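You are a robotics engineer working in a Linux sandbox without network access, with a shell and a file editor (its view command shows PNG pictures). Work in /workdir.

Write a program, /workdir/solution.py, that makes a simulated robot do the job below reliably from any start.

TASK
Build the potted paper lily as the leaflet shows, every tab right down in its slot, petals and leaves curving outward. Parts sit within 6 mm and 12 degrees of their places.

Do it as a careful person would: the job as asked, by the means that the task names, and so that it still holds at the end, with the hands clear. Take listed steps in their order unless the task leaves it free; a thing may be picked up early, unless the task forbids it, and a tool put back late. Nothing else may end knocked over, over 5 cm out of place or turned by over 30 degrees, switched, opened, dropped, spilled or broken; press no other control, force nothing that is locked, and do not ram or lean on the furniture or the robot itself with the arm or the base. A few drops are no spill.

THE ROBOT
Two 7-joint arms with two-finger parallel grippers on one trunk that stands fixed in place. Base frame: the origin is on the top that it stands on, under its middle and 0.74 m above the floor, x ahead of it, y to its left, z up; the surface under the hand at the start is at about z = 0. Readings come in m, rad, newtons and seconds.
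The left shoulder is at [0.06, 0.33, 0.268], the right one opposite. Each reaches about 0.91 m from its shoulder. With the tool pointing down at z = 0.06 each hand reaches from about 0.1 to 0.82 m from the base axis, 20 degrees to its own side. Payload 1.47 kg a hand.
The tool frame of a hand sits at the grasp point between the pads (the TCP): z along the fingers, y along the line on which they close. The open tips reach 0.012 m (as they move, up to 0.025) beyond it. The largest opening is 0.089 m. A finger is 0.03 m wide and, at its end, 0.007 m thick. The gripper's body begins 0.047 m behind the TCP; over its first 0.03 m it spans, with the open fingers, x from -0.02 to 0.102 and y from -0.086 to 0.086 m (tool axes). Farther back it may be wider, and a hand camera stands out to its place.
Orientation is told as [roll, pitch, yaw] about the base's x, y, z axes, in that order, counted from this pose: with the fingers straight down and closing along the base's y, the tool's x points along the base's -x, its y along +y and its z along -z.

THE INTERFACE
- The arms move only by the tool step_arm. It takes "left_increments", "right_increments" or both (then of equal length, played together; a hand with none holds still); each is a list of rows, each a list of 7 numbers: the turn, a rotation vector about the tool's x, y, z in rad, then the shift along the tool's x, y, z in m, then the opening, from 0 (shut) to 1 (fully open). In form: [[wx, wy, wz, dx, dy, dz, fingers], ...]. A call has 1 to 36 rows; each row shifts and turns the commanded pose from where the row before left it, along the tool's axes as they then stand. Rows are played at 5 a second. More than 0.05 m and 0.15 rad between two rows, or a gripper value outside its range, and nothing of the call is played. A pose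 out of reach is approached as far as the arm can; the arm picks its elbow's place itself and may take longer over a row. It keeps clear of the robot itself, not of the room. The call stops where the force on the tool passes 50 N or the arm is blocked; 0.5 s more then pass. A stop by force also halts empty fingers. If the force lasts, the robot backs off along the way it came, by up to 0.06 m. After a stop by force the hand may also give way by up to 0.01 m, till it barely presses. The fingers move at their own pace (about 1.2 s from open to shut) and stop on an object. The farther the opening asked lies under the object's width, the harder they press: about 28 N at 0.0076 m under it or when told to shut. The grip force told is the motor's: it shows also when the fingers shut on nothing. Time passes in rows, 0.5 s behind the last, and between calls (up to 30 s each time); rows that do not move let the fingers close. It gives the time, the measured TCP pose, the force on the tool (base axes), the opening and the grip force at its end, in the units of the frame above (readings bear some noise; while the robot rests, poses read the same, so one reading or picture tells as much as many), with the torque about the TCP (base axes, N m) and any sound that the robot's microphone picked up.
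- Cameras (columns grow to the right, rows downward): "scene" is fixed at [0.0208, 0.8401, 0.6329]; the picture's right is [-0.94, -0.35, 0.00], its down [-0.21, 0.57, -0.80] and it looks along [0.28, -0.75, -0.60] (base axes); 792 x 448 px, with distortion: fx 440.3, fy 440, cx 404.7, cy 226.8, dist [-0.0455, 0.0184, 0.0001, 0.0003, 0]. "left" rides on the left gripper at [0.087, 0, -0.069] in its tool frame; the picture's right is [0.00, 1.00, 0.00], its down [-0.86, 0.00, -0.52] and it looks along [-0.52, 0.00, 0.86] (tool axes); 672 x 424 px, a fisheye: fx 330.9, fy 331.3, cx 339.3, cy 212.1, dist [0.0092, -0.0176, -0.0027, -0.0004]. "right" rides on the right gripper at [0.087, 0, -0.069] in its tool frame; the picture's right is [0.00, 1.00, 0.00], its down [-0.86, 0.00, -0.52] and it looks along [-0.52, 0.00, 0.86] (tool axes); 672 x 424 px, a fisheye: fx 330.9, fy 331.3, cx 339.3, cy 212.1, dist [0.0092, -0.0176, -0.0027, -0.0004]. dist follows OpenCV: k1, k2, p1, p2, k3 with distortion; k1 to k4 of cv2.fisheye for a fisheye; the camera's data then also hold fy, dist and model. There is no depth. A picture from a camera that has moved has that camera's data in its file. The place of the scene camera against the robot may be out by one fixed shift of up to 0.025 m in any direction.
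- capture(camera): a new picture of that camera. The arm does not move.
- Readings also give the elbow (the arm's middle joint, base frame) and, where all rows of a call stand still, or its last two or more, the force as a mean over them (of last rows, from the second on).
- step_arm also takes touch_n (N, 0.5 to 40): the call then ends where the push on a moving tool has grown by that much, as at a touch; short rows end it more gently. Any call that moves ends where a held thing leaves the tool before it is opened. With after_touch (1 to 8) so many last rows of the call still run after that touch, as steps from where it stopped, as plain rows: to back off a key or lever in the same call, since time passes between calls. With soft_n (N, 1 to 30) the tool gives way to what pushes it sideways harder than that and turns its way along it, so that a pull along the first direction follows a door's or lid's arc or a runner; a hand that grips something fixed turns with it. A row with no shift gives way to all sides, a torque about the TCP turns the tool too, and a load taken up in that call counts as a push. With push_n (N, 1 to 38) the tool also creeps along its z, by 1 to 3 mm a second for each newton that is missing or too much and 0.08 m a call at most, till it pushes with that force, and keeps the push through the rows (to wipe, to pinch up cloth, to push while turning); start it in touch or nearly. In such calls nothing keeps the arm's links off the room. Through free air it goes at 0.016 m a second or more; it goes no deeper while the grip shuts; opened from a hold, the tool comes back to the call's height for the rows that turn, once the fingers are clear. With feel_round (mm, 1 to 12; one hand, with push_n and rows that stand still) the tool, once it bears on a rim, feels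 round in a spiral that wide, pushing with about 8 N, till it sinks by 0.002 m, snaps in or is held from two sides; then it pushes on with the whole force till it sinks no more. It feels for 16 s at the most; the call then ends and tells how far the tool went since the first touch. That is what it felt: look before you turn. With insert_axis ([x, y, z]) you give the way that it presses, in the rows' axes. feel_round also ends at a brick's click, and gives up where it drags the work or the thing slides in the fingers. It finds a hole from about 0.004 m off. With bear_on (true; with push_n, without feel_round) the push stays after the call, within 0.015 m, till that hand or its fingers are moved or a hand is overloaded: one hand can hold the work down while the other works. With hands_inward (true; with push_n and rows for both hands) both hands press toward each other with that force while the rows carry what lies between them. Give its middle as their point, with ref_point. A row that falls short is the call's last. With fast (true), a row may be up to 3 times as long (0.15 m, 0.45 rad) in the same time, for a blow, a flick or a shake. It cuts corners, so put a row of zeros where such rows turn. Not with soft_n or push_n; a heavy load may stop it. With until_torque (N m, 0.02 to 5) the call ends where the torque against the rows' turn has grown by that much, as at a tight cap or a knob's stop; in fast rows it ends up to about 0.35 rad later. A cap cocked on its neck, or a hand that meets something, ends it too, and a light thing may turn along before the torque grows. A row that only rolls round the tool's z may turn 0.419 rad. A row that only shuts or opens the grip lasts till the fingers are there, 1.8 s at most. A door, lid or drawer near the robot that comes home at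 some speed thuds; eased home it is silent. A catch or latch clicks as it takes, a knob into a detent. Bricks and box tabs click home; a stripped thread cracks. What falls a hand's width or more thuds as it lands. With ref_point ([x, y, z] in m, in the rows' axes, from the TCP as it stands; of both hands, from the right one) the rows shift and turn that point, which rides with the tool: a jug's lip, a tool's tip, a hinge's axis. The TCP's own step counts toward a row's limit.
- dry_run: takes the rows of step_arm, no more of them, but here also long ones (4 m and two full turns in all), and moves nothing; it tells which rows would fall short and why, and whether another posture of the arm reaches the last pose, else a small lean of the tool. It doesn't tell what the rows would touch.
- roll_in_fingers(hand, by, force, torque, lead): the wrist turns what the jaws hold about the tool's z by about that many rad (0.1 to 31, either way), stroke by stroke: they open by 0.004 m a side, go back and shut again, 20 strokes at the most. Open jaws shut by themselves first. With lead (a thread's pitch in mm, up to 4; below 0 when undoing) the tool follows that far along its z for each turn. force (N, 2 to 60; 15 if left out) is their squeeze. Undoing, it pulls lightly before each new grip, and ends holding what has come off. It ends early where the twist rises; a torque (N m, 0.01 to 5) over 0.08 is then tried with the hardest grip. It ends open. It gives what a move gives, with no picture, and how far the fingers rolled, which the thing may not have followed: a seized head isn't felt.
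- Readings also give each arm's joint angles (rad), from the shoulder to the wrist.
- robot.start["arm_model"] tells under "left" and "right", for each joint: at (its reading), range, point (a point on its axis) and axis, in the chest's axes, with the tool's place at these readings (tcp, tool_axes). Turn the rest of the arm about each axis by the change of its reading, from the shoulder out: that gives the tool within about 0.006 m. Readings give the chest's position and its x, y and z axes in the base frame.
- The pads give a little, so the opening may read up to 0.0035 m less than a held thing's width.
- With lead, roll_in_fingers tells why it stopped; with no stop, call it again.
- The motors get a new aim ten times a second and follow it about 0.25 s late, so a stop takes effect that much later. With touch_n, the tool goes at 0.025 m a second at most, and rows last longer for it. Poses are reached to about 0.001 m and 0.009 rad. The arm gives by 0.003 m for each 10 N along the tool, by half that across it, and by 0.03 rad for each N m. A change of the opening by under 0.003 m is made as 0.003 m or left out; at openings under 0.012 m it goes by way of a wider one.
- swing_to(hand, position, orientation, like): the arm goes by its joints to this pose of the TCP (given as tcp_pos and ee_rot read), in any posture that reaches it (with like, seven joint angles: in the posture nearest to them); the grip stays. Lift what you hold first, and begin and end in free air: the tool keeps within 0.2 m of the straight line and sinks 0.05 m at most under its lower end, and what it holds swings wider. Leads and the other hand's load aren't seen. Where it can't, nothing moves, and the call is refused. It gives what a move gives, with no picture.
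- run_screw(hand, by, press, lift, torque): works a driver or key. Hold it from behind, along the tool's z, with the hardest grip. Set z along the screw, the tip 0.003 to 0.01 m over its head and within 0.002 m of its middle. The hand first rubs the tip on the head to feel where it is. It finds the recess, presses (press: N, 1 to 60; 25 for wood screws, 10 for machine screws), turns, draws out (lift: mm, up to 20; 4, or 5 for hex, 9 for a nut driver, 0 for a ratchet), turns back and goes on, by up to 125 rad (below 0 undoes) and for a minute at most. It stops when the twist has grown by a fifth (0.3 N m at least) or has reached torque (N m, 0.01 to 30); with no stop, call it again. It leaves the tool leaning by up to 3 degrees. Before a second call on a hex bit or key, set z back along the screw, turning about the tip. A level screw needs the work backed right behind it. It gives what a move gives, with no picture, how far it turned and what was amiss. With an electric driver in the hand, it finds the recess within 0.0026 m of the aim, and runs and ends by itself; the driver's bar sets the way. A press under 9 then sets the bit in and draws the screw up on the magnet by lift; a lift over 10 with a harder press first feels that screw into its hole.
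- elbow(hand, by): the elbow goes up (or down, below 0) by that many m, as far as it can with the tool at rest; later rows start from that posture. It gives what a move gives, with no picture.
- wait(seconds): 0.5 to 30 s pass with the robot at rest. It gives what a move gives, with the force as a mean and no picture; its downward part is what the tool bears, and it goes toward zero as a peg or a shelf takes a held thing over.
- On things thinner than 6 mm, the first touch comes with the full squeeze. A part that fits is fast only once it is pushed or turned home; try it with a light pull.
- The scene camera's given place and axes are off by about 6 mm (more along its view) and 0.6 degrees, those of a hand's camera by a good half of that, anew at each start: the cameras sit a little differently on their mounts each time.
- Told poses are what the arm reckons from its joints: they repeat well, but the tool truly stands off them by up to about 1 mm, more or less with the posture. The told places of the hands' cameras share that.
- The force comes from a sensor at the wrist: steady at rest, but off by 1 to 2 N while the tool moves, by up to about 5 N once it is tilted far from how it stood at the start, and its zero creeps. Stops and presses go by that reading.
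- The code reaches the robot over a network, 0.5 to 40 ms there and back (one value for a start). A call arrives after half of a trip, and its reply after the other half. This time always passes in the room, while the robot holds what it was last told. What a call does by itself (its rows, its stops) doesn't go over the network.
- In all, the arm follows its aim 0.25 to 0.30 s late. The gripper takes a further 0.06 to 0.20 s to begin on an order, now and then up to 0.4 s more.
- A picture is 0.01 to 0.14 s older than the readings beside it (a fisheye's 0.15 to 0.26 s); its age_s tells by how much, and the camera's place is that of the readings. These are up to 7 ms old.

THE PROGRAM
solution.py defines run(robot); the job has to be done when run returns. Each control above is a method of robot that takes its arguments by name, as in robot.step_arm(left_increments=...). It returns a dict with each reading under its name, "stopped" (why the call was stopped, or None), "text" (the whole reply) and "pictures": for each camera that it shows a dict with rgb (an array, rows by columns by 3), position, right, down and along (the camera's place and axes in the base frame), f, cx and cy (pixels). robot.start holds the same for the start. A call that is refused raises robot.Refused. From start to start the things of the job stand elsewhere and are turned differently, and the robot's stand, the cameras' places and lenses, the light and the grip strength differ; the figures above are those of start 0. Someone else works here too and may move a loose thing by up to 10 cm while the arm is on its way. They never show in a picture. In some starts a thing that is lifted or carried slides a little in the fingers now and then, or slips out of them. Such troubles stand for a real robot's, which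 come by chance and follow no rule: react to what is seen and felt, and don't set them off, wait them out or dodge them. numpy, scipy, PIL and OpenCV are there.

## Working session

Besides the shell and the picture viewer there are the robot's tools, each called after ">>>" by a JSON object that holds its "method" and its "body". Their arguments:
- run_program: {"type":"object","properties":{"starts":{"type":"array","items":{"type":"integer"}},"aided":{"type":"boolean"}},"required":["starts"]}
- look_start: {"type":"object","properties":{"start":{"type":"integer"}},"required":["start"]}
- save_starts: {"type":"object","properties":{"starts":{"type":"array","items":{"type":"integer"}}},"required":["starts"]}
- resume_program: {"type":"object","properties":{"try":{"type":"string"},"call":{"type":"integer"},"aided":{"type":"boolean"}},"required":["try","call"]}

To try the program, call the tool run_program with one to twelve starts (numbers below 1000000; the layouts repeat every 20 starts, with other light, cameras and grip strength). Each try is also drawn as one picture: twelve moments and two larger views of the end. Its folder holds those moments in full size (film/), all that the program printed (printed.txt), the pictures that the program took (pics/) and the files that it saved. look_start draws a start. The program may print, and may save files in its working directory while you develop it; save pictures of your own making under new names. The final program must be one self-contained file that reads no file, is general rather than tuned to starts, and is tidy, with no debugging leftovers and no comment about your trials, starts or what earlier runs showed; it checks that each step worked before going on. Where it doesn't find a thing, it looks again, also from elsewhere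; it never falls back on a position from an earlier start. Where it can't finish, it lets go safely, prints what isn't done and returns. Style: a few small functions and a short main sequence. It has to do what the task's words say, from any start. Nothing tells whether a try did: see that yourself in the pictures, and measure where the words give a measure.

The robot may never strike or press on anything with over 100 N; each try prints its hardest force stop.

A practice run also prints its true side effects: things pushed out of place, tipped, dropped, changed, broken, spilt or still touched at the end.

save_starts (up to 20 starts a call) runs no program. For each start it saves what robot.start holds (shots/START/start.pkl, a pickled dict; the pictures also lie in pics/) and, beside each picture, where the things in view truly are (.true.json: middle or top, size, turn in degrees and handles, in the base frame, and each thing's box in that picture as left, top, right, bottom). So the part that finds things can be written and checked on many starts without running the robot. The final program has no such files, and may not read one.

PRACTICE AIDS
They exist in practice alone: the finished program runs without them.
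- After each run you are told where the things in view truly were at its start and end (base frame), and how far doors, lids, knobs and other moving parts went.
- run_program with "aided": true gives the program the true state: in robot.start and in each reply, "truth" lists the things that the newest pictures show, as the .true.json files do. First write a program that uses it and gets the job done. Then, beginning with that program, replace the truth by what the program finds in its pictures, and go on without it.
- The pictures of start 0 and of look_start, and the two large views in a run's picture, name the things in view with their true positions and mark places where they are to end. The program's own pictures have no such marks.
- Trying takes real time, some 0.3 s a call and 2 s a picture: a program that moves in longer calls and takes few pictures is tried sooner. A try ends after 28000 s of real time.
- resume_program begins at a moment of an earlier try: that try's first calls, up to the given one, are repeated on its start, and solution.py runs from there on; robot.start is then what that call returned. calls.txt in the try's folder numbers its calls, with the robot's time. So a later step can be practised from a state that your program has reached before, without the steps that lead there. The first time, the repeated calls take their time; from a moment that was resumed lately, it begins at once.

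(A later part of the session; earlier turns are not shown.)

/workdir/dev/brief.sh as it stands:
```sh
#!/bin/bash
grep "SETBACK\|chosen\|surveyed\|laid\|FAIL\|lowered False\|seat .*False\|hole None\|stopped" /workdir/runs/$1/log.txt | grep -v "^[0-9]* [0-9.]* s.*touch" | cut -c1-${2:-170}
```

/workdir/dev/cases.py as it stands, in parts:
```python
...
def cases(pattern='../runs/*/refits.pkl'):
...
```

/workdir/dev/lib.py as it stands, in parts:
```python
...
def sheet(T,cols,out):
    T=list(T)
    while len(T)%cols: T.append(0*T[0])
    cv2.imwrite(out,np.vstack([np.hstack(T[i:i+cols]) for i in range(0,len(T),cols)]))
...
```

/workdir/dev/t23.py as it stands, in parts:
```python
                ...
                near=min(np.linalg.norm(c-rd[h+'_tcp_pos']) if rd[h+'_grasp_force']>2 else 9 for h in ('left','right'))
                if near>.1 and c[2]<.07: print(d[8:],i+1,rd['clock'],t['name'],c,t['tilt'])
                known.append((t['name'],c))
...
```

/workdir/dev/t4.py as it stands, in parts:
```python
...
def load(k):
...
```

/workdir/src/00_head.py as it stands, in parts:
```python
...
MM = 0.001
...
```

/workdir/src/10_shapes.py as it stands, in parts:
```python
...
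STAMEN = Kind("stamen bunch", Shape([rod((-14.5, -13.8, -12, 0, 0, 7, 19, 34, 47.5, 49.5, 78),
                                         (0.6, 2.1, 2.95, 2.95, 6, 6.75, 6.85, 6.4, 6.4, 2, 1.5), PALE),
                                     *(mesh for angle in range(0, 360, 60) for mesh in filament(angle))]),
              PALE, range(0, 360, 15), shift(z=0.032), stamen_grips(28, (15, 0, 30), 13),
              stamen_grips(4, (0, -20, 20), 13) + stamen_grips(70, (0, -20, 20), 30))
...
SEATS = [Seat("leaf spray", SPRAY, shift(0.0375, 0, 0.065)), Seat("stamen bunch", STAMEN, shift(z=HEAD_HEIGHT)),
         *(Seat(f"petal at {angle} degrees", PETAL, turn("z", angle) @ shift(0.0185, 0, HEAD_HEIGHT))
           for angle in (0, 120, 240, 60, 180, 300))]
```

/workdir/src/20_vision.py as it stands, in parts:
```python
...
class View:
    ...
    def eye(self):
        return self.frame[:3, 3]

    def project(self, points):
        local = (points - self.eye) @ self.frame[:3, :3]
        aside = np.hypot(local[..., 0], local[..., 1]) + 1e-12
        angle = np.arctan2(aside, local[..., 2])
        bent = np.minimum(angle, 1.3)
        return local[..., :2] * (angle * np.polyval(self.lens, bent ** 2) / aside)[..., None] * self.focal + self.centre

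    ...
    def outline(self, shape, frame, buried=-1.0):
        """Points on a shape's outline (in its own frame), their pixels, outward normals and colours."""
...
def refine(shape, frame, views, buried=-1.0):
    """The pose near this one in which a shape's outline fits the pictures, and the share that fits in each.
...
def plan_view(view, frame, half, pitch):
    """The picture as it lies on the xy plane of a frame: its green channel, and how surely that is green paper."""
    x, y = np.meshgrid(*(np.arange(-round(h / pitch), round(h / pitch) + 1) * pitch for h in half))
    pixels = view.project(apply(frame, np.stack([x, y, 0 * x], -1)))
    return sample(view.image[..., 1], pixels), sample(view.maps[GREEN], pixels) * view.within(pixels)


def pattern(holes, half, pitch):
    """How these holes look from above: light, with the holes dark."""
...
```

```bash
cd /workdir/dev && python t32.py petal '01[78]*' | sed 's/_start/s/' | cut -c1-150
```

```text
017s1 t 0 OK   [ 0.5  0.5 -0.2] Fz 0.1 0.1 0.1 0.1 0.1 0.2 0.2 0.2 0.2 0.1 0.2 0.2 0.2 0.2 2.1 2.4 5.2
017s1 120 OK   [ 1.1 -0.2 -0.8] Fz 0.0 0.0 0.0 0.0 -0.0 0.4 0.1 -0.1 -0.1 0.0 -0.0 -0.1 0.0 0.1 0.3 2.2 4.0
017s1 240 OK   [ 0.1  0.1 -0.5] Fz 0.1 0.0 0.0 0.1 0.1 0.9 0.4 0.1 -0.0 -0.0 -0.0 -0.0 0.1 0.1 1.4 4.5
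017s1  60 OK   [ 0.6 -0.3  0. ] Fz 0.1 0.1 0.0 0.0 -0.0 -0.0 -0.1 0.0 0.0 0.1 0.0 0.1 0.0 0.0 1.8 3.7
017s1 180 OK   [ 1.  -0.3 -0.1] Fz -0.1 -0.2 -0.1 -0.0 -0.1 -0.1 -0.2 -0.1 -0.2 -0.2 -0.2 -0.2 -0.2 0.4 2.1 3.9
017s1 300 OK   [ 0.3  0.2 -0.7] Fz 0.1 0.0 -0.0 -0.0 0.2 0.2 0.1 0.2 0.1 0.0 -0.1 -0.1 0.1 0.1 1.5 3.7
017s18 t 0 OK   [ 0.7  0.6 -0.1] Fz 0.1 0.0 -0.1 -0.0 -0.2 0.0 0.0 0.0 0.1 0.1 0.0 -0.1 -0.1 0.2 2.1 2.5
017s18 120 OK   [ 1.7 -0.3 -0.4] Fz -0.1 -0.2 -0.1 -0.2 -0.2 -0.3 -0.0 -0.2 -0.2 -0.2 -0.0 -0.1 -0.1 0.1 1.5 2.4 3.7
017s18 240 OK   [0.7 0.6 0.2] Fz 0.1 -0.1 -0.1 -0.0 -0.1 0.0 0.1 0.0 0.0 0.0 0.0 -0.1 -0.1 0.2 2.1 3.9
017s18  60 OK   [ 0.5  0.4 -0.2] Fz 0.2 0.2 0.1 0.2 0.2 0.2 0.1 0.2 0.1 0.2 0.1 0.2 0.1 0.1 1.2 2.6
017s18 180 OK   [ 0.4 -0.1  0.5] Fz -0.1 -0.1 -0.2 -0.2 -0.3 0.3 -0.2 -0.1 -0.2 -0.2 -0.2 -0.1 -0.0 0.9 2.4 4.1
017s18 300 OK   [ 0.9 -0.3  0.4] Fz -0.0 0.0 0.0 0.1 0.0 0.1 0.1 0.1 0.0 0.3 0.0 0.1 0.1 0.5 1.9 3.4
017s2 t 0 MISS [ 0.4  0.5 11.9] F [ 1.2 -0.6  1.9] before [12.2  0.2 -0.2 -0.1]
017s2 t 0 MISS [ 0.5  0.1 11.8] F [ 0.9 -1.   2.4] before [12.   0.1 -0.9  0.6]
017s2 t 0 MISS [ 0.4  0.2 11.9] F [ 1.2 -0.4  1.9] before [12.5  0.6  0.   0.5]
017s2 t 0 OK   [ 0.7  0.6 -0.1] Fz -0.0 -0.1 -0.1 -0.1 0.1 0.1 0.2 0.1 0.4 0.1 0.4 0.1 0.0 0.2 1.8 2.9
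017s2 120 OK   [-0.  -0.2 -0.1] Fz -0.1 -0.0 0.1 0.0 0.2 0.4 0.2 0.3 0.1 0.1 0.2 0.3 0.3 0.7 2.4 2.9
017s2 240 MISS [-0.6 -0.1 12.2] F [ 0.9 -0.2  1.2] before [13.   0.   0.   0.1]
017s2 240 MISS [-0.6  0.2 12.3] F [0.6 0.3 0.8] before [13.2  0.3  0.3  0.1]
017s2 240 OK   [-0.2  0.5  0. ] Fz -0.1 -0.2 0.1 0.1 0.1 -0.0 -0.1 -0.1 0.3 0.3 0.2 0.1 -0.0 0.0 2.2 4.1
017s2  60 OK   [ 1.4  0.1 -1.3] Fz 0.0 0.3 0.0 0.4 0.4 0.3 0.8 0.5 0.5 0.7 0.7 0.5 0.7 0.5 0.4 1.8 4.2
017s2 180 OK   [ 0.4 -0.2 -0.6] Fz 0.2 0.2 0.1 0.1 0.4 0.3 0.5 0.2 0.1 0.1 0.1 -0.0 -0.0 -0.0 0.3 2.4 4.4
017s2 300 OK   [ 1.1  0.3 -0.5] Fz -0.1 -0.1 -0.1 -0.1 -0.1 -0.0 -0.2 -0.2 -0.0 0.1 -0.0 -0.2 -0.2 0.0 1.2 2.4 4.0
017s4 t 0 OK   [0.3 0.5 0.7] Fz -0.0 0.3 0.3 0.7 0.6 0.2 -0.0 0.2 0.2 0.2 0.0 0.0 0.0 0.0 2.5 4.7
017s4 120 OK   [ 1.  -0.1  0.1] Fz -0.1 -0.1 -0.2 -0.1 -0.0 -0.0 -0.1 -0.2 -0.2 -0.0 -0.0 -0.1 -0.1 -0.1 2.1 4.2
017s4 240 OK   [0.2 0.6 0.6] Fz -0.1 -0.1 0.0 0.8 0.4 0.0 0.0 0.0 -0.0 -0.2 -0.1 -0.1 -0.2 1.3 2.5 4.3
017s4  60 OK   [ 1.2  0.1 -0.6] Fz -0.3 -0.2 0.1 0.1 0.0 -0.1 0.2 0.1 0.4 0.1 0.3 0.2 0.4 0.0 0.8 3.7
018s113 t 0 MISS [ 0.1 -0.1 12.4] F [ 1.  -0.3  1.5] before [13.1  0.2 -0.   0.2]
018s113 t 0 MISS [ 0.4  0.2 13.3] F [0.3 0.1 1.9] before [13.6 -0.   0.1  0.1]
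018s113 t 0 OK   [ 0.5 -0.4 -0.1] Fz 0.0 0.1 0.1 0.0 -0.0 0.9 0.0 0.1 0.2 0.2 0.1 0.1 0.1 0.0 1.6 4.6
018s113 120 OK   [0.6 0.2 0. ] Fz 0.0 0.1 0.1 0.2 0.2 0.2 0.2 0.1 0.1 0.3 0.2 0.1 0.2 0.2 0.6 2.4 4.2
018s113 240 OK   [ 1.1 -0.4 -0.7] Fz 0.0 0.1 0.1 0.1 0.5 0.6 -0.0 -0.1 -0.1 -0.0 0.0 0.0 0.0 0.0 1.2 3.5
018s113  60 OK   [ 0.7  0.2 -1.3] Fz -0.1 -0.0 -0.0 -0.1 -0.0 0.2 0.0 0.0 0.1 -0.1 -0.0 -0.0 -0.0 -0.1 1.0 3.1
018s113 180 OK   [0.  0.  0.6] Fz -0.0 0.1 0.1 0.3 0.2 0.0 -0.0 0.0 -0.1 -0.1 -0.0 -0.1 -0.1 0.9 2.6
018s113 300 OK   [ 0.8 -0.7 -0.4] Fz -0.1 -0.0 -0.0 -0.1 -0.1 -0.0 -0.1 -0.1 -0.1 -0.1 -0.1 -0.1 0.1 0.2 2.3 4.5
018s134 t 0 OK   [0.7 0.3 0.2] Fz 0.2 0.1 0.0 0.1 0.1 0.1 0.1 0.0 0.1 0.2 0.1 -0.0 0.1 0.0 1.2 2.6
018s134 120 OK   [ 0.9 -0.2 -1.1] Fz 0.0 -0.0 0.1 0.0 -0.0 0.1 0.1 -0.0 -0.1 -0.1 -0.2 -0.2 -0.3 -0.3 -0.2 1.8 4.0
018s134 240 MISS [ 0.  -0.4 14.9] F [ 0.4 -0.1  2. ] before [15.2  0.1  0.1  0.2]
018s134 240 OK   [ 0.7 -0.5  0.4] Fz 0.0 0.1 0.1 0.0 0.8 0.1 0.0 0.1 0.0 -0.0 0.1 0.1 0.2 1.6 2.2 4.5
018s134  60 OK   [ 0.6  0.6 -0.3] Fz 0.0 0.0 0.2 0.2 0.1 0.2 -0.1 0.1 0.1 0.2 0.3 0.0 0.1 0.0 1.6 2.5 4.1
018s134 180 OK   [ 0.2 -0.6 -0.9] Fz 0.2 0.2 0.2 0.2 0.3 0.4 0.3 0.3 0.4 0.3 0.5 0.5 0.5 0.3 0.2 1.9 2.9
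018s134 300 OK   [ 0.8  0.1 -1.2] Fz 0.1 0.1 0.3 0.1 -0.0 0.7 -0.1 0.1 -0.2 -0.0 -0.1 -0.1 -0.0 -0.0 1.1 3.5
018s155 t 0 OK   [-0.1 -0.2  1.1] Fz 0.0 -0.1 -0.1 0.3 0.0 0.0 0.0 0.1 0.1 0.0 0.0 0.1 0.2 2.1 3.0
018s155 120 OK   [ 0.4 -0.1  0. ] Fz 0.2 0.3 0.2 0.1 0.1 0.4 0.2 0.2 0.2 0.2 0.2 0.2 0.2 0.3 0.8 2.6
018s155 240 OK   [-0.1 -0.2  0.6] Fz 0.0 0.0 0.1 0.2 0.6 0.1 0.1 0.1 0.3 0.2 0.2 0.3 0.4 0.4 2.7
018s155  60 OK   [1.1 0.9 0. ] Fz -0.1 -0.1 -0.1 0.2 0.2 0.0 0.0 -0.0 0.3 0.2 0.2 0.0 0.0 0.2 1.3 4.5
018s155 180 MISS [ 0.2 -0.5 11.5] F [0.9 0.3 1.9] before [13.1  0.2  0.1  0.6]
018s155 180 MISS [ 0.1  0.4 11.8] F [0.6 0.3 1. ] before [12.9  0.2  0.2  0.3]
018s155 180 OK   [0.3 0.8 0.2] Fz 0.0 0.0 0.1 0.1 -0.0 -0.1 0.1 0.1 0.1 -0.0 0.1 0.1 0.1 0.2 0.4 2.3 4.6
018s155 300 OK   [-0.4  0.1  1.3] Fz 0.1 0.2 0.1 0.1 0.2 0.3 0.1 0.2 0.2 0.2 0.2 0.1 0.2 0.4 2.7
018s176 t 0 OK   [ 1.   0.6 -0.6] Fz -0.1 -0.1 -0.1 -0.1 0.2 -0.1 -0.2 -0.1 0.0 0.0 0.1 0.1 -0.0 0.4 2.4 4.4
018s176 120 OK   [ 0.8 -0.1 -0.6] Fz -0.1 -0.0 -0.1 -0.1 0.1 0.8 0.0 0.2 0.0 0.0 0.2 0.1 -0.2 -0.0 1.0 2.4 4.0
018s176 240 OK   [ 1.1 -0.1 -0.3] Fz -0.0 -0.0 -0.0 0.1 0.1 0.1 0.0 0.0 0.2 0.1 0.0 0.0 0.0 -0.1 0.4 2.3 4.5
018s176  60 OK   [0.9 0.7 0.1] Fz 0.0 -0.0 -0.2 -0.2 -0.2 -0.2 -0.1 -0.1 -0.1 -0.2 -0.1 -0.1 -0.1 0.5 2.2 3.7
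018s176 180 MISS [ 0.4  0.  11.1] F [0.4 0.3 1.1] before [12.1 -0.3  0.2 -0. ]
018s176 180 MISS [ 0.4  0.2 12.3] F [0.7 0.9 1.8] before [12.8 -0.   0.6 -0.1]
018s176 180 OK   [ 0.6  0.3 -0.3] Fz -0.1 0.0 0.1 -0.1 -0.1 0.1 -0.1 0.1 0.1 -0.1 0.0 0.0 0.0 0.1 2.1 2.4 4.6
018s176 300 OK   [ 0.4  0.2 -0.2] Fz -0.1 -0.1 -0.1 -0.0 -0.0 -0.0 -0.1 -0.0 0.1 0.0 -0.1 -0.3 -0.1 -0.2 0.1 2.4 4.8
018s24 t 0 OK   [0.1 0.4 1. ] Fz -0.1 0.0 0.1 0.3 0.1 0.1 0.0 0.0 -0.1 -0.1 0.0 0.0 0.3 2.5
018s24 120 OK   [ 0.5 -0.5 -0.8] Fz 0.2 0.2 -0.1 -0.2 -0.4 -0.5 -0.4 -0.2 -0.1 0.1 0.2 0.3 0.3 0.4 0.5 2.3 4.0
018s24 240 MISS [ 0.1 -0.1 12.5] F [1.  0.1 1.1] before [14.   0.2  0.1  0.1]
018s24 240 MISS [ 0.3 -0.5 13. ] F [ 0.9 -0.   1.2] before [13.5  0.1 -0.1  0.2]
018s24 240 MISS [ 0.5 -0.1 13.2] F [ 0.3 -0.3  1.2] before [14.8  0.  -0.1  0. ]
018s24 240 MISS [-0.1 -0.2 11.2] F [0.7 0.6 2. ] before [12.2  0.2  0.3  0.8]
018s24 240 OK   [ 0.4 -0.7  0.2] Fz -0.1 -0.1 -0.1 0.2 -0.0 -0.0 0.0 0.1 0.1 0.1 0.1 -0.1 0.0 1.3 2.6
018s24  60 OK   [ 1.   0.  -0.1] Fz -0.0 0.0 -0.0 -0.0 -0.0 0.0 0.0 -0.1 0.0 0.0 0.0 -0.0 -0.0 -0.0 1.4 3.8
018s24 180 MISS [ 0.  -0.5 11.1] F [0.8 0.6 1.9] before [12.6  0.2  0.3  0.3]
018s24 180 OK   [0.1 0.6 0.3] Fz -0.1 0.1 -0.1 0.0 0.0 0.1 0.0 0.2 0.2 0.1 0.4 -0.0 0.3 0.7 2.8
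018s24 300 OK   [ 0.2  0.1 -0.3] Fz 0.3 0.3 0.5 0.0 0.1 0.1 -0.2 -0.2 -0.0 -0.2 -0.0 -0.1 0.1 0.3 1.9 3.1
018s68 t 0 OK   [ 0.1  0.4 -0.7] Fz -0.1 -0.0 -0.2 -0.0 -0.1 -0.1 -0.0 -0.1 -0.1 -0.0 -0.2 -0.2 -0.1 -0.1 0.2 2.3 4.4
018s68 120 MISS [-0.1 -0.5 13.3] F [0.5 0.1 2. ] before [13.4  0.1  0.   0.9]
018s68 120 OK   [ 0.9 -0.6 -1. ] Fz -0.1 0.0 -0.0 -0.0 0.1 0.3 0.3 0.1 -0.1 -0.1 -0.0 0.1 0.2 0.1 0.5 2.2 4.3
018s68 240 OK   [ 0.7 -0.  -1. ] Fz 0.0 0.0 0.2 0.1 -0.0 -0.0 0.2 0.0 0.0 -0.1 0.0 0.1 0.1 0.0 0.6 2.4 4.4
018s68  60 OK   [ 0.8  0.7 -1.9] Fz -0.2 0.1 0.0 0.0 0.1 -0.0 0.2 0.1 0.0 0.0 0.1 -0.0 0.0 -0.0 -0.2 0.1 1.8 2.4 4.5
018s68 180 OK   [ 0.  -0.2  0.6] Fz 0.1 0.2 0.1 0.0 0.3 -0.0 -0.1 0.0 0.0 0.1 0.2 -0.1 0.1 1.3 2.6
018s68 300 OK   [1.1 0.3 0. ] Fz -0.1 -0.1 0.1 0.2 0.1 0.1 0.1 0.1 -0.0 -0.0 -0.0 0.1 0.0 0.1 2.1 4.1
018s89 t 0 MISS [ 0.2 -0.4 11.9] F [0.2 0.1 1.4] before [12.4 -0.  -0.  -0.1]
018s89 t 0 MISS [ 1.3 -0.6 11.8] F [0.1 0.7 1.2] before [12.4  0.   0.3  0. ]
018s89 t 0 MISS [ 1.2 -0.9 11.5] F [ 0.6 -0.2  2.5] before [11.7  0.1 -0.   0.7]
018s89 t 0 MISS [ 1.3 -0.8 11.4] F [-0.   0.   1.2] before [12.2 -0.  -0.1  0.2]
018s89 t 0 MISS [ 0.7 -1.  13.8] F [0.8 2.1 1.5] before [14.1 -0.1  0.8  0.4]
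018s89 t 0 MISS [ 1.5 -1.8 14. ] F [0.2 0.1 1.2] before [14.5  0.1  0.   0. ]
018s89 t 0 OK   [ 0.5 -0.8 -0.1] Fz 0.0 0.4 0.4 0.6 0.7 0.5 0.2 0.1 0.1 -0.0 0.1 0.5 0.4 0.7 2.7
018s89 t 0 OK   [ 0.2 -0.   0.8] Fz -0.1 0.0 0.0 -0.1 -0.1 -0.1 -0.0 -0.0 -0.0 0.0 0.0 -0.1 -0.0 0.1 2.2 4.8
018s89 120 OK   [ 0.7 -0.5  0.4] Fz 0.0 0.0 0.1 -0.0 -0.0 0.1 0.1 0.2 0.2 0.2 0.0 0.1 0.1 0.9 2.5
018s89 240 OK   [ 1.  -0.3  0.6] Fz -0.0 -0.1 -0.1 -0.0 0.0 0.0 -0.1 -0.1 -0.1 0.0 -0.1 0.0 0.8 2.3 4.1
018s89 240 OK   [ 0.8 -0.2  1. ] Fz 0.1 0.0 0.1 0.1 0.1 0.0 -0.0 0.0 0.1 -0.0 -0.1 0.0 0.6 2.3 3.7
018s89 240 MISS [-0.2  0.1 14.3] F [ 0.1 -0.1  1.4] before [15.  -0.1 -0.1  0.3]
018s89 240 MISS [ 0.9  0.6 13.1] F [1.3 0.2 1.2] before [13.8  0.2  0.3  0.2]
018s89 240 OK   [0.3 0.2 0.8] Fz 0.2 0.0 0.2 0.1 0.2 0.2 0.1 0.1 0.3 0.1 0.1 -0.1 -0.2 1.6 2.8
018s89  60 OK   [0.8 0.  1.1] Fz -0.1 -0.1 -0.1 -0.1 -0.1 -0.1 -0.1 -0.1 0.0 -0.0 -0.1 -0.1 0.5 2.2 3.8
018s89  60 OK   [ 1.2 -0.   1.4] Fz -0.1 -0.2 -0.1 0.0 0.0 -0.1 -0.1 -0.1 -0.2 -0.2 -0.0 0.1 2.1 3.8
018s89 180 OK   [ 0.5 -0.2  0.4] Fz 0.0 0.1 -0.0 0.6 -0.1 0.1 0.3 0.3 0.4 0.4 0.4 0.3 0.6 2.7
018s89 300 OK   [0.5 0.1 1.2] Fz 0.0 0.0 0.1 0.5 0.2 -0.1 0.0 0.0 -0.0 -0.1 -0.0 -0.1 -0.1 1.8 2.7
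```

```bash
cd /workdir && for s in 24 89 134 155 176 113; do grep -B9 "missed the" runs/018_start$s/log.txt | grep -v "capture\|REFUSED\|swing" | sed 's/q \[[^]]*\]//; s/stopped in row.*/STOP/' | cut -c1-150 | sed "s/^/$s: /"; done
```

```text
24: 306 501.6 step_ r [ 140.1 -193.5   97.5]  F [-0.4, 0.5, -0.6] w 0.0185 0.0   
24: 309 503.9 step_ r [ 109.7 -192.4   86.2]  F [-0.2, 0.4, -0.6] w 0.0185 0.0   
24:    refit 19 close_in petal [0.79 0.85] [0.81 0.83] [0.8  0.84] truth [ 0.3 -0.9  0.4 -0.5] moved [ 1.1 -0.3  0.2] [-1.3  1.5 -0.3] 
24: 310 506.1 step_ r [ 111.  -191.2   76.2]  F [-0.5, 0.6, -0.4] w 0.0179 0.1   
24: 311 507.8 step_ r [ 111.  -194.2   60. ]  F [-0.5, 0.6, -0.5] w 0.0185 0.1   
24: 312 510.8 step_ r [ 110.7 -195.7   35.5]  F [-0.4, 0.6, -0.4] w 0.0185 0.0   
24: 313 511.5 step_ r [ 110.8 -195.8   35.5]  F [-0.38, 0.58, -0.47] w 0.0185 0.0   
24: 314 513.3 step_ r [ 111.  -192.2   70.5]  F [-0.6, 0.5, -0.8] w 0.0185 0.1   
24: !! SETBACK the right hand missed the petal
24: --
24: 522 862.6 step_ r [103.8 131.6 103.7]  F [-0.5, 0.9, -1.0] w 0.026 0.1   
24: 525 864.8 step_ r [111.9 159.3  91. ]  F [-0.4, 0.7, -1.1] w 0.026 0.1   
24:    refit 32 close_in petal [0.84 0.84] [0.82 0.83] [0.84 0.83] truth [-0.7 -1.7  0.9 -0.6] moved [2.  1.1 2.1] [ 0.7 -0.8  1.2] 
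24: 526 867.5 step_ r [110.1 155.8  83.2]  F [-0.5, 0.9, -0.9] w 0.026 0.0   
24: 527 868.5 step_ r [108.2 154.4  67.8]  F [-0.1, 0.8, -0.7] w 0.026 0.1   
24: 528 871.6 step_ r [105.6 154.2  37.9]  F [-0.2, 0.9, -0.7] w 0.026 0.0   
24: 529 872.4 step_ r [105.5 153.9  37.7]  F [-0.39, 0.82, -0.77] w 0.026 0.1   
24: 530 874.1 step_ r [108.8 155.5  72.7]  F [-0.5, 0.8, -0.9] w 0.026 0.2   
24: !! SETBACK the right hand missed the petal
89: 157 233.6 step_ r [260.7 208.5 138.1]  F [0.4, 0.1, -0.1] w 0.0468 0.0   
89:    refit 11 close_in petal [0.94 0.95] truth [ 0.8 -3.6  1.3 -1.8] moved [ 2.3 -1.6 -0.1] [-0.9 -3.9 -1.1] 
89: 158 234.8 step_ r [263.4 208.1 130.7]  F [0.5, 0.2, -0.1] w 0.0468 0.0   
89: 159 235.7 step_ r [260.7 208.5 115.9]  F [0.6, 0.2, -0.1] w 0.0468 0.0   
89: 160 237.3 step_ r [260.8 208.8 111.3]  F [0.6, -0.2, 1.5] w 0.0468 0.5  STOP
89: !! SETBACK the right arm STOP
89: 161 238.0 step_ r [260.1 208.2 112.3]  F [1.3, 0.1, 1.0] w 0.0468 0.0   
89: 162 238.8 step_ r [260.1 208.1 112.4]  F [0.9, 0.15, 0.55] w 0.0468 0.3   
89: 163 240.5 step_ r [267.3 208.1 146.8]  F [0.3, 0.2, 0.1] w 0.0468 0.1   
89: !! SETBACK the right hand missed the petal
134: 731 1101.5 step_ r [ 72.7 134.3  92.8]  F [0.2, 0.4, 0.4] w 0.0255 0.0   
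134: 734 1103.7 step_ r [ 49.8 111.1  89.3]  F [0.3, 0.7, 0.5] w 0.0255 0.2   
134:    refit 50 close_in petal [0.83 0.82] [0.81 0.82] [0.85 0.86] truth [-1.5 -0.7 -1.1  1.1] moved [ 0.6  2.5 -0.9] [ 3.  -1.1 -2.2] 
134: 735 1106.5 step_ r [ 46.3 106.9  77.9]  F [0.4, 0.6, 0.7] w 0.0255 0.0   
134: 736 1107.4 step_ r [ 42.3 104.9  63.8]  F [0.3, 0.9, 0.4] w 0.0255 0.0   
134: 737 1110.4 step_ r [ 34.5 102.9  34.9]  F [0.1, 0.5, 0.6] w 0.0255 0.0   
134: 738 1111.1 step_ r [ 34.6 102.8  34.8]  F [0.17, 0.42, 0.48] w 0.0255 0.0   
134: 739 1112.9 step_ r [ 43.7 105.5  68. ]  F [0.2, 0.6, 0.3] w 0.0255 0.1   
134: !! SETBACK the right hand missed the petal
155: 308 455.2 step_ r [257.9 196.6 138.1]  F [0.6, -0.5, -0.3] w 0.0463 0.1   
155:    refit 28 close_in petal [0.94 0.94] truth [-1.9 -0.9  1.2 -1.8] moved [ 0.4 -0.2 -0.5] [ 0.4 -2.9 -0.1] 
155: 309 456.4 step_ r [261.3 195.8 128.8]  F [0.7, 0.2, 0.3] w 0.0463 0.0   
155: 310 457.4 step_ r [258.1 194.9 114.1]  F [0.7, 0.5, 0.5] w 0.0463 0.1   
155: 311 458.8 step_ r [258.3 195.5 111.8]  F [1.0, 0.5, 1.7] w 0.0463 0.3  STOP
155: !! SETBACK the right arm STOP
155: 312 459.5 step_ r [258.3 195.1 112.6]  F [0.5, 0.0, 0.6] w 0.0463 0.0   
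155: 313 460.2 step_ r [258.4 195.2 112.8]  F [0.48, 0.1, 0.6] w 0.0463 0.1   
155: 314 461.9 step_ r [265.2 195.8 147.2]  F [0.7, 0.5, 0.8] w 0.0463 0.0   
155: !! SETBACK the right hand missed the petal
```

```bash
cd /workdir/dev && sed -i "s/t\['tilt'\]/t.get('tilt')/" t23.py && export OMP_NUM_THREADS=1 && python t23.py '01[278]*' 2>&1 | cut -c1-150 | head -70
```

```text
012_start5 113 179.8 stamen bunch [0.144 0.045 0.01 ] 84
012_start5 282 439.6 lily petal [0.183 0.059 0.01 ] 78
017_start1 423 653.7 lily petal [ 0.15  -0.032  0.008] 77
017_start2 234 346.8 stamen bunch [ 0.407 -0.032  0.019] 84
017_start2 648 1017.5 lily petal [ 0.396 -0.024  0.017] 77
017_start2 765 1202.4 lily petal [ 0.176 -0.07   0.02 ] 93
018_start113 469 755.2 lily petal [ 0.424 -0.173  0.017] 77
018_start134 127 214.9 stamen bunch [0.178 0.093 0.01 ] 84
018_start134 169 288.4 stamen bunch [0.131 0.148 0.01 ] 84
018_start155 410 603.4 lily petal [0.408 0.061 0.017] 77
018_start155 480 709.1 lily petal [0.406 0.03  0.017] 77
018_start176 177 289.2 stamen bunch [0.176 0.093 0.01 ] 84
018_start176 308 497.8 lily petal [0.131 0.102 0.008] 77
018_start24 168 273.8 lily petal [0.429 0.054 0.017] 77
018_start24 718 1199.8 lily petal [ 0.436 -0.014  0.016] 75
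018_start47 135 212.6 leaf spray [0.157 0.062 0.009] 29
018_start68 268 430.6 lily petal [ 0.136 -0.153  0.008] 77
018_start89 101 156.4 brown carton left wall [ 0.27   0.616 -0.191] None
018_start89 101 156.4 brown carton [ 0.305  0.616 -0.198] 0
018_start89 479 725.9 lily petal [ 0.417 -0.017  0.017] 77
```

```bash
cd /workdir && sed -n '145,160p;180,193p' runs/018_start89/log.txt | cut -c1-330; grep -n "left the tool\|slipped" -B3 -A7 runs/018_start155/log.txt | sed 's/q \[[^]]*\]//' | cut -c1-220 | head -60
```

```text
chosen petal at 0 degrees [0.241 0.233 0.065] set right pick right final
149 226.3 step_ r [326.6  36.7 212.5] q [ 0.39  0.29  0.16  1.92  0.78  1.54 -2.34] F [0.77, 0.04, -0.34] w 0.0468 0.1   
150 227.8 swing r [415.5  11.4 371.6] q [ 0.27  0.43  0.15  1.3   0.76  1.98 -2.08] F [0.8, -0.1, 0.0] w 0.0468 0.0 dq 0.031  
151 229.5 swing r [261.7 232.7 148.9] q [ 0.98  0.54  0.26  1.55 -0.04  1.1  -1.92] F [0.8, 0.3, 0.1] w 0.0468 0.0 dq 0.039  
153 capture right
154 231.4 step_ r [262.1 238.9 150.6] q [ 0.99  0.56  0.26  1.51 -0.04  1.12 -1.91] F [0.6, 0.0, 0.1] w 0.0468 0.0   
156 capture right
157 233.6 step_ r [260.7 208.5 138.1] q [ 0.98  0.47  0.23  1.68 -0.01  1.03 -1.95] F [0.4, 0.1, -0.1] w 0.0468 0.0   
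   refit 11 close_in petal [0.94 0.95] truth [ 0.8 -3.6  1.3 -1.8] moved [ 2.3 -1.6 -0.1] [-0.9 -3.9 -1.1] 
158 234.8 step_ r [263.4 208.1 130.7] q [ 0.93  0.53  0.26  1.62  0.07  1.1  -2.  ] F [0.5, 0.2, -0.1] w 0.0468 0.0   
159 235.7 step_ r [260.7 208.5 115.9] q [ 0.94  0.55  0.26  1.64  0.07  1.06 -2.  ] F [0.6, 0.2, -0.1] w 0.0468 0.0   
160 237.3 step_ r [260.8 208.8 111.3] q [ 0.94  0.55  0.26  1.65  0.06  1.04 -2.  ] F [0.6, -0.2, 1.5] w 0.0468 0.5  stopped in row 5 (right hand): the force on the tool changed by as much as was asked; the commanded pose now lies on the row's line, as far along as the tool got 
!! SETBACK the right arm stopped in row 5 (right hand): the force on the tool changed by as much as was asked; the commanded pose now lies on the row's line, as far along as the tool got
161 238.0 step_ r [260.1 208.2 112.3] q [ 0.93  0.55  0.26  1.65  0.07  1.05 -2.  ] F [1.3, 0.1, 1.0] w 0.0468 0.0   
162 238.8 step_ r [260.1 208.1 112.4] q [ 0.93  0.55  0.26  1.65  0.07  1.05 -2.  ] F [0.9, 0.15, 0.55] w 0.0468 0.3   
163 240.5 step_ r [267.3 208.1 146.8] q [ 0.92  0.52  0.27  1.59  0.07  1.14 -2.  ] F [0.3, 0.2, 0.1] w 0.0468 0.1   
chosen petal at 0 degrees [0.241 0.232 0.066] set right pick right final
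185 276.5 step_ r [322.5 -87.9 315.8] q [ 0.36 -0.21  0.07  2.04  0.45  1.64 -2.23] F [0.55, 0.22, -0.04] w 0.0468 0.0   
186 278.3 swing r [266.3 232.3 149.9] q [ 0.99  0.59  0.22  1.46  0.08  1.19 -1.98] F [0.4, 0.3, 0.0] w 0.0468 0.0 dq 0.006  
188 capture right
189 280.5 step_ r [269.7 262.  161.5] q [ 1.02  0.69  0.22  1.26  0.05  1.28 -1.95] F [0.5, 0.2, -0.3] w 0.0468 0.0   
191 capture right
192 282.8 step_ r [267.1 231.7 149.7] q [ 0.98  0.59  0.23  1.47  0.07  1.19 -1.98] F [0.4, 0.2, 0.2] w 0.0468 0.1   
   refit 13 close_in petal [0.94 0.96] truth [ 0.9 -3.7  1.5 -0.2] moved [-0.7 -0.2  1.3] [0.1 1.7 0.2] 
193 283.7 step_ r [267.1 231.7 139.9] q [ 0.96  0.61  0.24  1.47  0.09  1.18 -2.  ] F [0.5, 0.3, 0.0] w 0.0468 0.1   
194 284.8 step_ r [263.7 231.6 125.1] q [ 0.96  0.62  0.24  1.49  0.08  1.14 -2.  ] F [0.5, -0.1, -0.2] w 0.0468 0.0   
195 288.0 step_ r [257.  231.8  96.4] q [ 0.97  0.65  0.25  1.54  0.08  1.07 -2.  ] F [0.6, 0.2, -0.2] w 0.0464 0.1   
196 289.6 step_ r [256.9 231.5  96.2] q [ 0.97  0.65  0.25  1.54  0.08  1.07 -2.  ] F [0.35, 0.15, 0.08] w 0.034 15.5   
   grasped right petal at [36.  0. 51.] w 0.034
197 292.2 step_ r [257.2 231.4 114.1] q [ 0.96  0.62  0.25  1.52  0.08  1.11 -1.99] F [0.4, 0.2, -0.3] w 0.034 15.1   
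443-436 640.1 step_ r [363.5  51.5  38.2]  F [0.5, -0.2, 0.6] w 0.018 0.1   
444-437 641.4 step_ r [363.6  51.6  38.3]  F [0.5, -0.15, 1.1] w 0.0055 26.9   
445-   grasped right petal at [ 0. -1. -3.] w 0.0055
446:438 643.6 step_ r [363.4  51.6  55.9]  F [0.3, -0.4, 0.6] w 0.0 22.0  stopped in row 10 (right hand): the held thing left the tool; the commanded pose is now the measured one 
447:!! SETBACK the right arm stopped in row 10 (right hand): the held thing left the tool; the commanded pose is now the measured one
448-439 645.2 swing r [256.6  66.9 200.8]  F [0.4, -0.7, 0.6] w 0.0 21.9 dq 0.010  
449-440 646.7 swing r [ 460.3 -306.2  303.7]  F [0.1, -0.4, 1.0] w 0.0 22.4 dq 0.020  
450-441 648.1 swing r [ 238.5 -620.7  380.3]  F [0.5, -0.7, 0.4] w 0.0 22.1 dq 0.037  
451-442 650.1 swing l [322.5 467.6 358.6]  F [0.2, 0.0, -0.3] w 0.018 0.0 dq 0.028  
452-443 652.7 swing l [317.  324.2 315.5]  F [0.0, 0.2, -0.4] w 0.018 0.0 dq 0.004  
453-445 capture left
454-446 655.4 swing l [325.3 197.  313.5]  F [-0.1, 0.7, -0.5] w 0.018 0.1 dq 0.013  
--
479-   grasped right petal at [ 0. -1. -3.] w 0.0055
480-473 694.9 step_ r [359.5  46.2  56.2]  F [0.7, -1.0, 0.3] w 0.0055 27.6   
481-474 695.6 step_ r [359.5  46.2  68. ]  F [0.6, -1.0, 0.4] w 0.0055 27.1   
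482:475 700.8 swing r [376.8  65.  223.4]  F [0.5, -1.1, 0.2] w 0.0 22.4 dq 0.002 stopped (right hand): the held thing left the tool; the commanded pose is now the measured one 
483:!! SETBACK the right arm stopped (right hand): the held thing left the tool; the commanded pose is now the measured one
484-476 703.0 swing r [ 492.4 -346.2  317.9]  F [0.3, -0.9, 0.4] w 0.0 22.6 dq 0.011  
485-477 704.4 swing r [ 239.1 -618.1  380. ]  F [0.6, -1.1, 0.7] w 0.0 22.7 dq 0.039  
486-478 708.1 swing l [280.3 324.3 316.4]  F [-0.1, 0.4, -0.4] w 0.018 0.1 dq 0.004  
487-480 capture left
488-481 710.8 swing l [294.7 198.3 314.1]  F [0.0, 0.5, -0.5] w 0.018 0.1 dq 0.021  
489-482 712.3 swing l [212.9  44.3 316.1]  F [0.2, 0.4, 0.1] w 0.018 0.0 dq 0.041  
490-484 capture left
```

```bash
cd /workdir && grep -B14 "cannot set the" runs/018_start24/log.txt | cut -c1-200; grep -B8 "hole None" runs/018_start134/log.txt | cut -c1-200;  dev/brief.sh 018_start176 130 | head -24; dev/brief.sh 017_start2 130 | head -30
```

```text
145 237.9 step_ l [335.2 -40.7 204.1] q [ 0.41  0.36  0.11  1.88  0.83  1.58 -1.68] F [-0.18, -0.96, 0.95] w 0.0473 0.0   
146 239.5 swing l [258.1  84.8 149.4] q [ 0.67 -0.39  0.18  2.64  0.16  0.94 -2.4 ] F [-0.1, -0.2, 0.3] w 0.0473 0.0 dq 0.016  
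148 capture left
149 241.8 step_ l [259.4 115.1 161.8] q [ 0.65 -0.49  0.13  2.69  0.14  1.01 -2.46] F [0.0, -0.4, 0.4] w 0.0473 0.0   
151 capture left
152 244.0 step_ l [258.4  84.4 149.3] q [ 0.67 -0.38  0.18  2.64  0.16  0.94 -2.4 ] F [-0.2, -0.1, 0.0] w 0.0473 0.1   
   refit 10 close_in petal [0.95 0.96] truth [-0.5  0.5  0.3 -2.1] moved [ 1.2  0.5 -1.6] [-0.2 -2.7 -0.2] 
153 245.0 step_ l [253.3  86.2 140.6] q [ 0.68 -0.41  0.21  2.7   0.15  0.88 -2.37] F [0.1, 0.1, 0.1] w 0.0473 0.0   
154 245.9 step_ l [252.6  85.6 125.4] q [ 0.68 -0.38  0.21  2.72  0.15  0.82 -2.36] F [0.3, 0.0, 0.5] w 0.0473 0.0   
155 249.1 step_ l [252.1  85.9  95.1] q [ 0.68 -0.3   0.22  2.76  0.15  0.7  -2.36] F [-0.1, -0.2, 0.3] w 0.0473 0.0   
156 250.2 step_ l [251.8  85.4  95.4] q [ 0.68 -0.3   0.22  2.76  0.15  0.7  -2.36] F [0.32, 0.03, 0.79] w 0.0341 16.8   
   grasped left petal at [38.  0. 51.] w 0.0341
157 252.8 step_ l [251.7  85.6 114. ] q [ 0.68 -0.35  0.21  2.74  0.15  0.77 -2.36] F [0.3, -0.1, 0.2] w 0.0341 16.2   
158 253.5 step_ l [251.1  86.2 125.4] q [ 0.69 -0.38  0.21  2.73  0.15  0.82 -2.36] F [0.1, 0.2, 0.4] w 0.0341 16.3   
!! SETBACK the left hand cannot set the petal at 0 degrees as it holds it
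   grasped right stamen bunch at [ 1. -0. 28.] w 0.0127
109 180.5 step_ r [422.1   2.3  58.6] q [ 0.61  0.3   0.17  2.22 -0.33  0.56  1.01] F [0.0, 0.6, 0.0] w 0.0127 28.3   
110 181.2 step_ r [421.4   1.7  70.4] q [ 0.6   0.27  0.18  2.22 -0.31  0.59  1.  ] F [-0.2, 0.1, -0.2] w 0.0127 28.5   
111 184.0 swing r [ 410.7 -226.4  105.6] q [ 0.34  0.19 -0.04  2.15 -0.01  1.25  0.36] F [-0.4, 0.8, 0.3] w 0.0127 28.1 dq 0.030  
112 185.7 swing r [ 324.1 -304.5  219.9] q [ 0.03  0.11 -0.22  2.09  0.29  1.91 -0.28] F [-0.4, 0.5, 0.0] w 0.0127 28.1 dq 0.104  
113 188.2 swing r [331.1 -42.7 186.9] q [0.17 0.3  0.09 2.17 0.98 1.66 0.58] F [-0.3, 0.4, -0.1] w 0.0127 28.6 dq 0.008  
115 capture right
   refit 7 take_aim stamen bunch [0.72] [0.63] [0.67] truth [-4.1  1.9  1.1  2.7] moved [-5.3  1.7  0.9] [1.9 2.9 1.6] 
   hole None
surveyed 8 st[ 406 -140   22] le[ 410 -202   51] pe[ 290 -186   65] pe[290 136  64] pe[291 206  66] pe[291 275  66] pe[  91 -161  
chosen leaf spray [ 0.41  -0.202  0.051] set right pick right final
chosen stamen bunch [ 0.406 -0.14   0.022] set right pick right final
!! SETBACK the right hand cannot get at the stamen bunch
surveyed 8 pe[ 290 -186   65] pe[290 136  64] pe[291 206  66] pe[291 275  66] pe[  91 -161   14] pe[ 234 -433   18] st[ 406 -140  
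chosen stamen bunch [ 0.406 -0.14   0.022] set right pick right final
!! SETBACK the right hand cannot get at the stamen bunch
surveyed 8 pe[ 290 -186   65] pe[291 206  66] pe[291 275  66] pe[  91 -161   14] pe[ 234 -433   18] st[ 406 -140   20] pe[290 135 
chosen stamen bunch [ 0.406 -0.14   0.02 ] set right pick right others
!! SETBACK the stamen bunch has to be laid where it can be taken better
   laid stamen bunch [0.182 0.107 0.031]
surveyed 8 pe[ 290 -186   65] pe[291 206  66] pe[291 275  66] pe[  91 -161   14] pe[ 234 -433   18] pe[290 135  70] st[175 100  13
chosen stamen bunch [0.175 0.1   0.013] set right pick right final
chosen petal at 0 degrees [0.29  0.135 0.07 ] set right pick right final
chosen petal at 120 degrees [ 0.29  -0.186  0.065] set left pick right others
!! SETBACK the petal has to be laid where it can be taken better
   laid petal [0.149 0.078 0.033]
surveyed 8 pe[291 206  66] pe[291 275  66] pe[  91 -161   14] pe[ 234 -433   18] pe[136  84  17]
chosen petal at 120 degrees [0.136 0.084 0.017] set left pick right passing
chosen petal at 240 degrees [0.291 0.275 0.066] set right pick right final
chosen petal at 60 degrees [ 0.091 -0.161  0.014] set right pick left passing
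!! SETBACK the left arm went astray
chosen petal at 180 degrees [ 0.234 -0.433  0.018] set left pick right passing
   lowered False [ 0.   0.4 11.1]
surveyed 8 st[321 127  21] le[ 360 -252   51] pe[ 240 -235   65] pe[240  84  66] pe[ 240 -304   65] pe[250 310  18] pe[ 241 -375  
chosen leaf spray [ 0.36  -0.252  0.051] set right pick right final
chosen stamen bunch [0.321 0.127 0.021] set right pick right final
!! SETBACK the right hand cannot get at the stamen bunch
!! SETBACK the left arm is refused every way
surveyed 8 st[320 127  21] pe[261  85  74] pe[ 241 -235   66] pe[ 241 -305   66] pe[249 310  17] pe[ 241 -375   66] pe[-10 162  14
chosen stamen bunch [0.32  0.127 0.021] set right pick right final
!! SETBACK the right hand cannot get at the stamen bunch
surveyed 8 st[320 127  20] pe[262  85  74] pe[ 242 -305   65] pe[ 241 -235   65] pe[250 310  17] pe[ 241 -375   65] pe[240  85  66
chosen stamen bunch [0.32  0.127 0.02 ] set left pick right others
!! SETBACK the stamen bunch has to be laid elsewhere
   laid stamen bunch [ 0.413 -0.028  0.032]
surveyed 8 st[411 -26  20] pe[240  85  66] pe[ 241 -235   66] pe[ 241 -305   66] pe[249 310  17] pe[ 241 -375   66] pe[ 497 -142  
chosen stamen bunch [ 0.411 -0.026  0.02 ] set left pick left final
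chosen petal at 0 degrees [0.24  0.085 0.066] set right pick right final
   lowered False [ 0.5 -0.4 11.9]
   lowered False [ 0.1 -0.5 11.8]
   lowered False [ 0.2 -0.4 11.9]
chosen petal at 120 degrees [ 0.497 -0.142  0.074] set left pick right passing
!! SETBACK the petal is not where it should be
   refit 21 close_in petal [0.48 0.25] [0.28 0.42] [0.39 0.42] truth [224.8   8.6 -63.2 118.6] moved [0. 0. 0.] [ 0. -0. -0.] FAIL
surveyed 8 pe[ 241 -235   64] pe[ 242 -306   65] pe[ 241 -375   66] pe[249 310  17] pe[ 502 -148   82]
chosen petal at 120 degrees [ 0.242 -0.306  0.065] set left pick left final
chosen petal at 240 degrees [0.249 0.31  0.017] set right pick left passing
   lowered False [ 0.6 -0.2 12.2]
   lowered False [ 0.4 -0.5 12.3]
chosen petal at 60 degrees [ 0.241 -0.375  0.066] set right pick right final
chosen petal at 180 degrees [ 0.241 -0.235  0.064] set left pick right others
!! SETBACK the petal has to be laid elsewhere
   laid petal [ 0.381 -0.028  0.032]
```

```bash
cd /workdir/dev && cat > t33.py <<'E'
import pickle,glob,re,sys,collections
def recs(path):
    f=open(path+'/rec.pkl','rb'); out=[]
    while True:
        try: out.append(pickle.load(f))
        except EOFError: break
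    return out[0], list(zip(out[1::2],out[2::2]))
C=collections.Counter(); shown=0
for d in sorted(glob.glob('../runs/01[78]*')):
    s,R=recs(d)
    for i,((name,kw),r) in enumerate(R):
        if isinstance(r,str): C[re.sub(r'[-\d.]+','#',r)[:150]]+=1; continue
        if 'short' in r['text']:
            m=re.findall(r'row \d+: ([^;]*); short by ([\d.]+) m and ([\d.]+)',r['text'])
            if kw.get('touch_n')!=10: print(d[8:],i+1,m[-1:] or r['text'][:300])
            if not shown: shown=1; print({k:v for k,v in r.items() if 'left' not in k and 'right' not in k and k not in('text','truth')})
for k,v in C.most_common(8): print(v,k)
E
python t33.py
```

```text
{'stopped': None, 'clock': 978.2, 'chest position': [0.0, 0.0001, 0.268], 'chest axes': [[1.0, 0.0, 0.0], [0.0, 1.0, 0.0], [0.0, 0.0, 1.0]], 'pictures': {}}
018_start134 731 [('the arm would meet the other arm', '0.011', '0.0')]
018_start155 305 [('the arm would meet the other arm', '0.009', '0.0')]
018_start89 154 [('the arm would meet the other arm', '0.004', '0.0')]
246 it found no way there; nothing moved
```

```bash
cd /workdir/dev && cat > t34.py <<'E'
from cases import *
T=[]
for c in cases('../runs/018*/refits.pkl'):
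    if c['id'] in sys.argv[1:]:
        s=c['kind'].shape; f,a=refine(s,c['prior'],c['views'])
        for v in c['views']:
            im=(255*(v.image[:,:,::-1]/255.)**.6).astype(np.uint8).copy()
            for u in v.outline(s,f)[1][::2]: cv2.circle(im,tuple(np.round(u).astype(int)),0,(255,255,0),-1)
            seat=SEATS[1] if c['kind'] is STAMEN else SEATS[0]
            u=v.project((c['pot']@seat.frame)[:3,3]); cv2.circle(im,tuple(np.round(u).astype(int)),14,(255,0,255),1)
            pitch, half = 0.1 * MM, np.array([4.6, 4.6] if c['kind'] is STAMEN else [3.6, 6.6]) * MM
            sh=plan_view(v,c['pot']@seat.frame,half+4*MM,pitch)[0]; m=cv2.matchTemplate(sh, pattern([(np.eye(4), c['kind'] is STAMEN)], half, pitch), cv2.TM_CCOEFF_NORMED); print(c['id'],cv2.minMaxLoc(m))
            im[:sh.shape[0],:sh.shape[1]]=np.clip(sh/sh.max()*255,0,255)[...,None]
            T.append(im)
sheet(T,2,'../view/a.png')
E
export OMP_NUM_THREADS=1; python t34.py '018s134#115' '018s47#123' '018s47#120' '018s89#113' '018s89#110'
```

```text
018s134#115 (-0.23061509430408478, 0.43975159525871277, (0, 80), (63, 45))
018s47#120 (-0.5003135800361633, 0.8844835758209229, (80, 24), (36, 35))
018s47#123 (-0.4925437867641449, 0.2910916805267334, (56, 47), (34, 19))
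```

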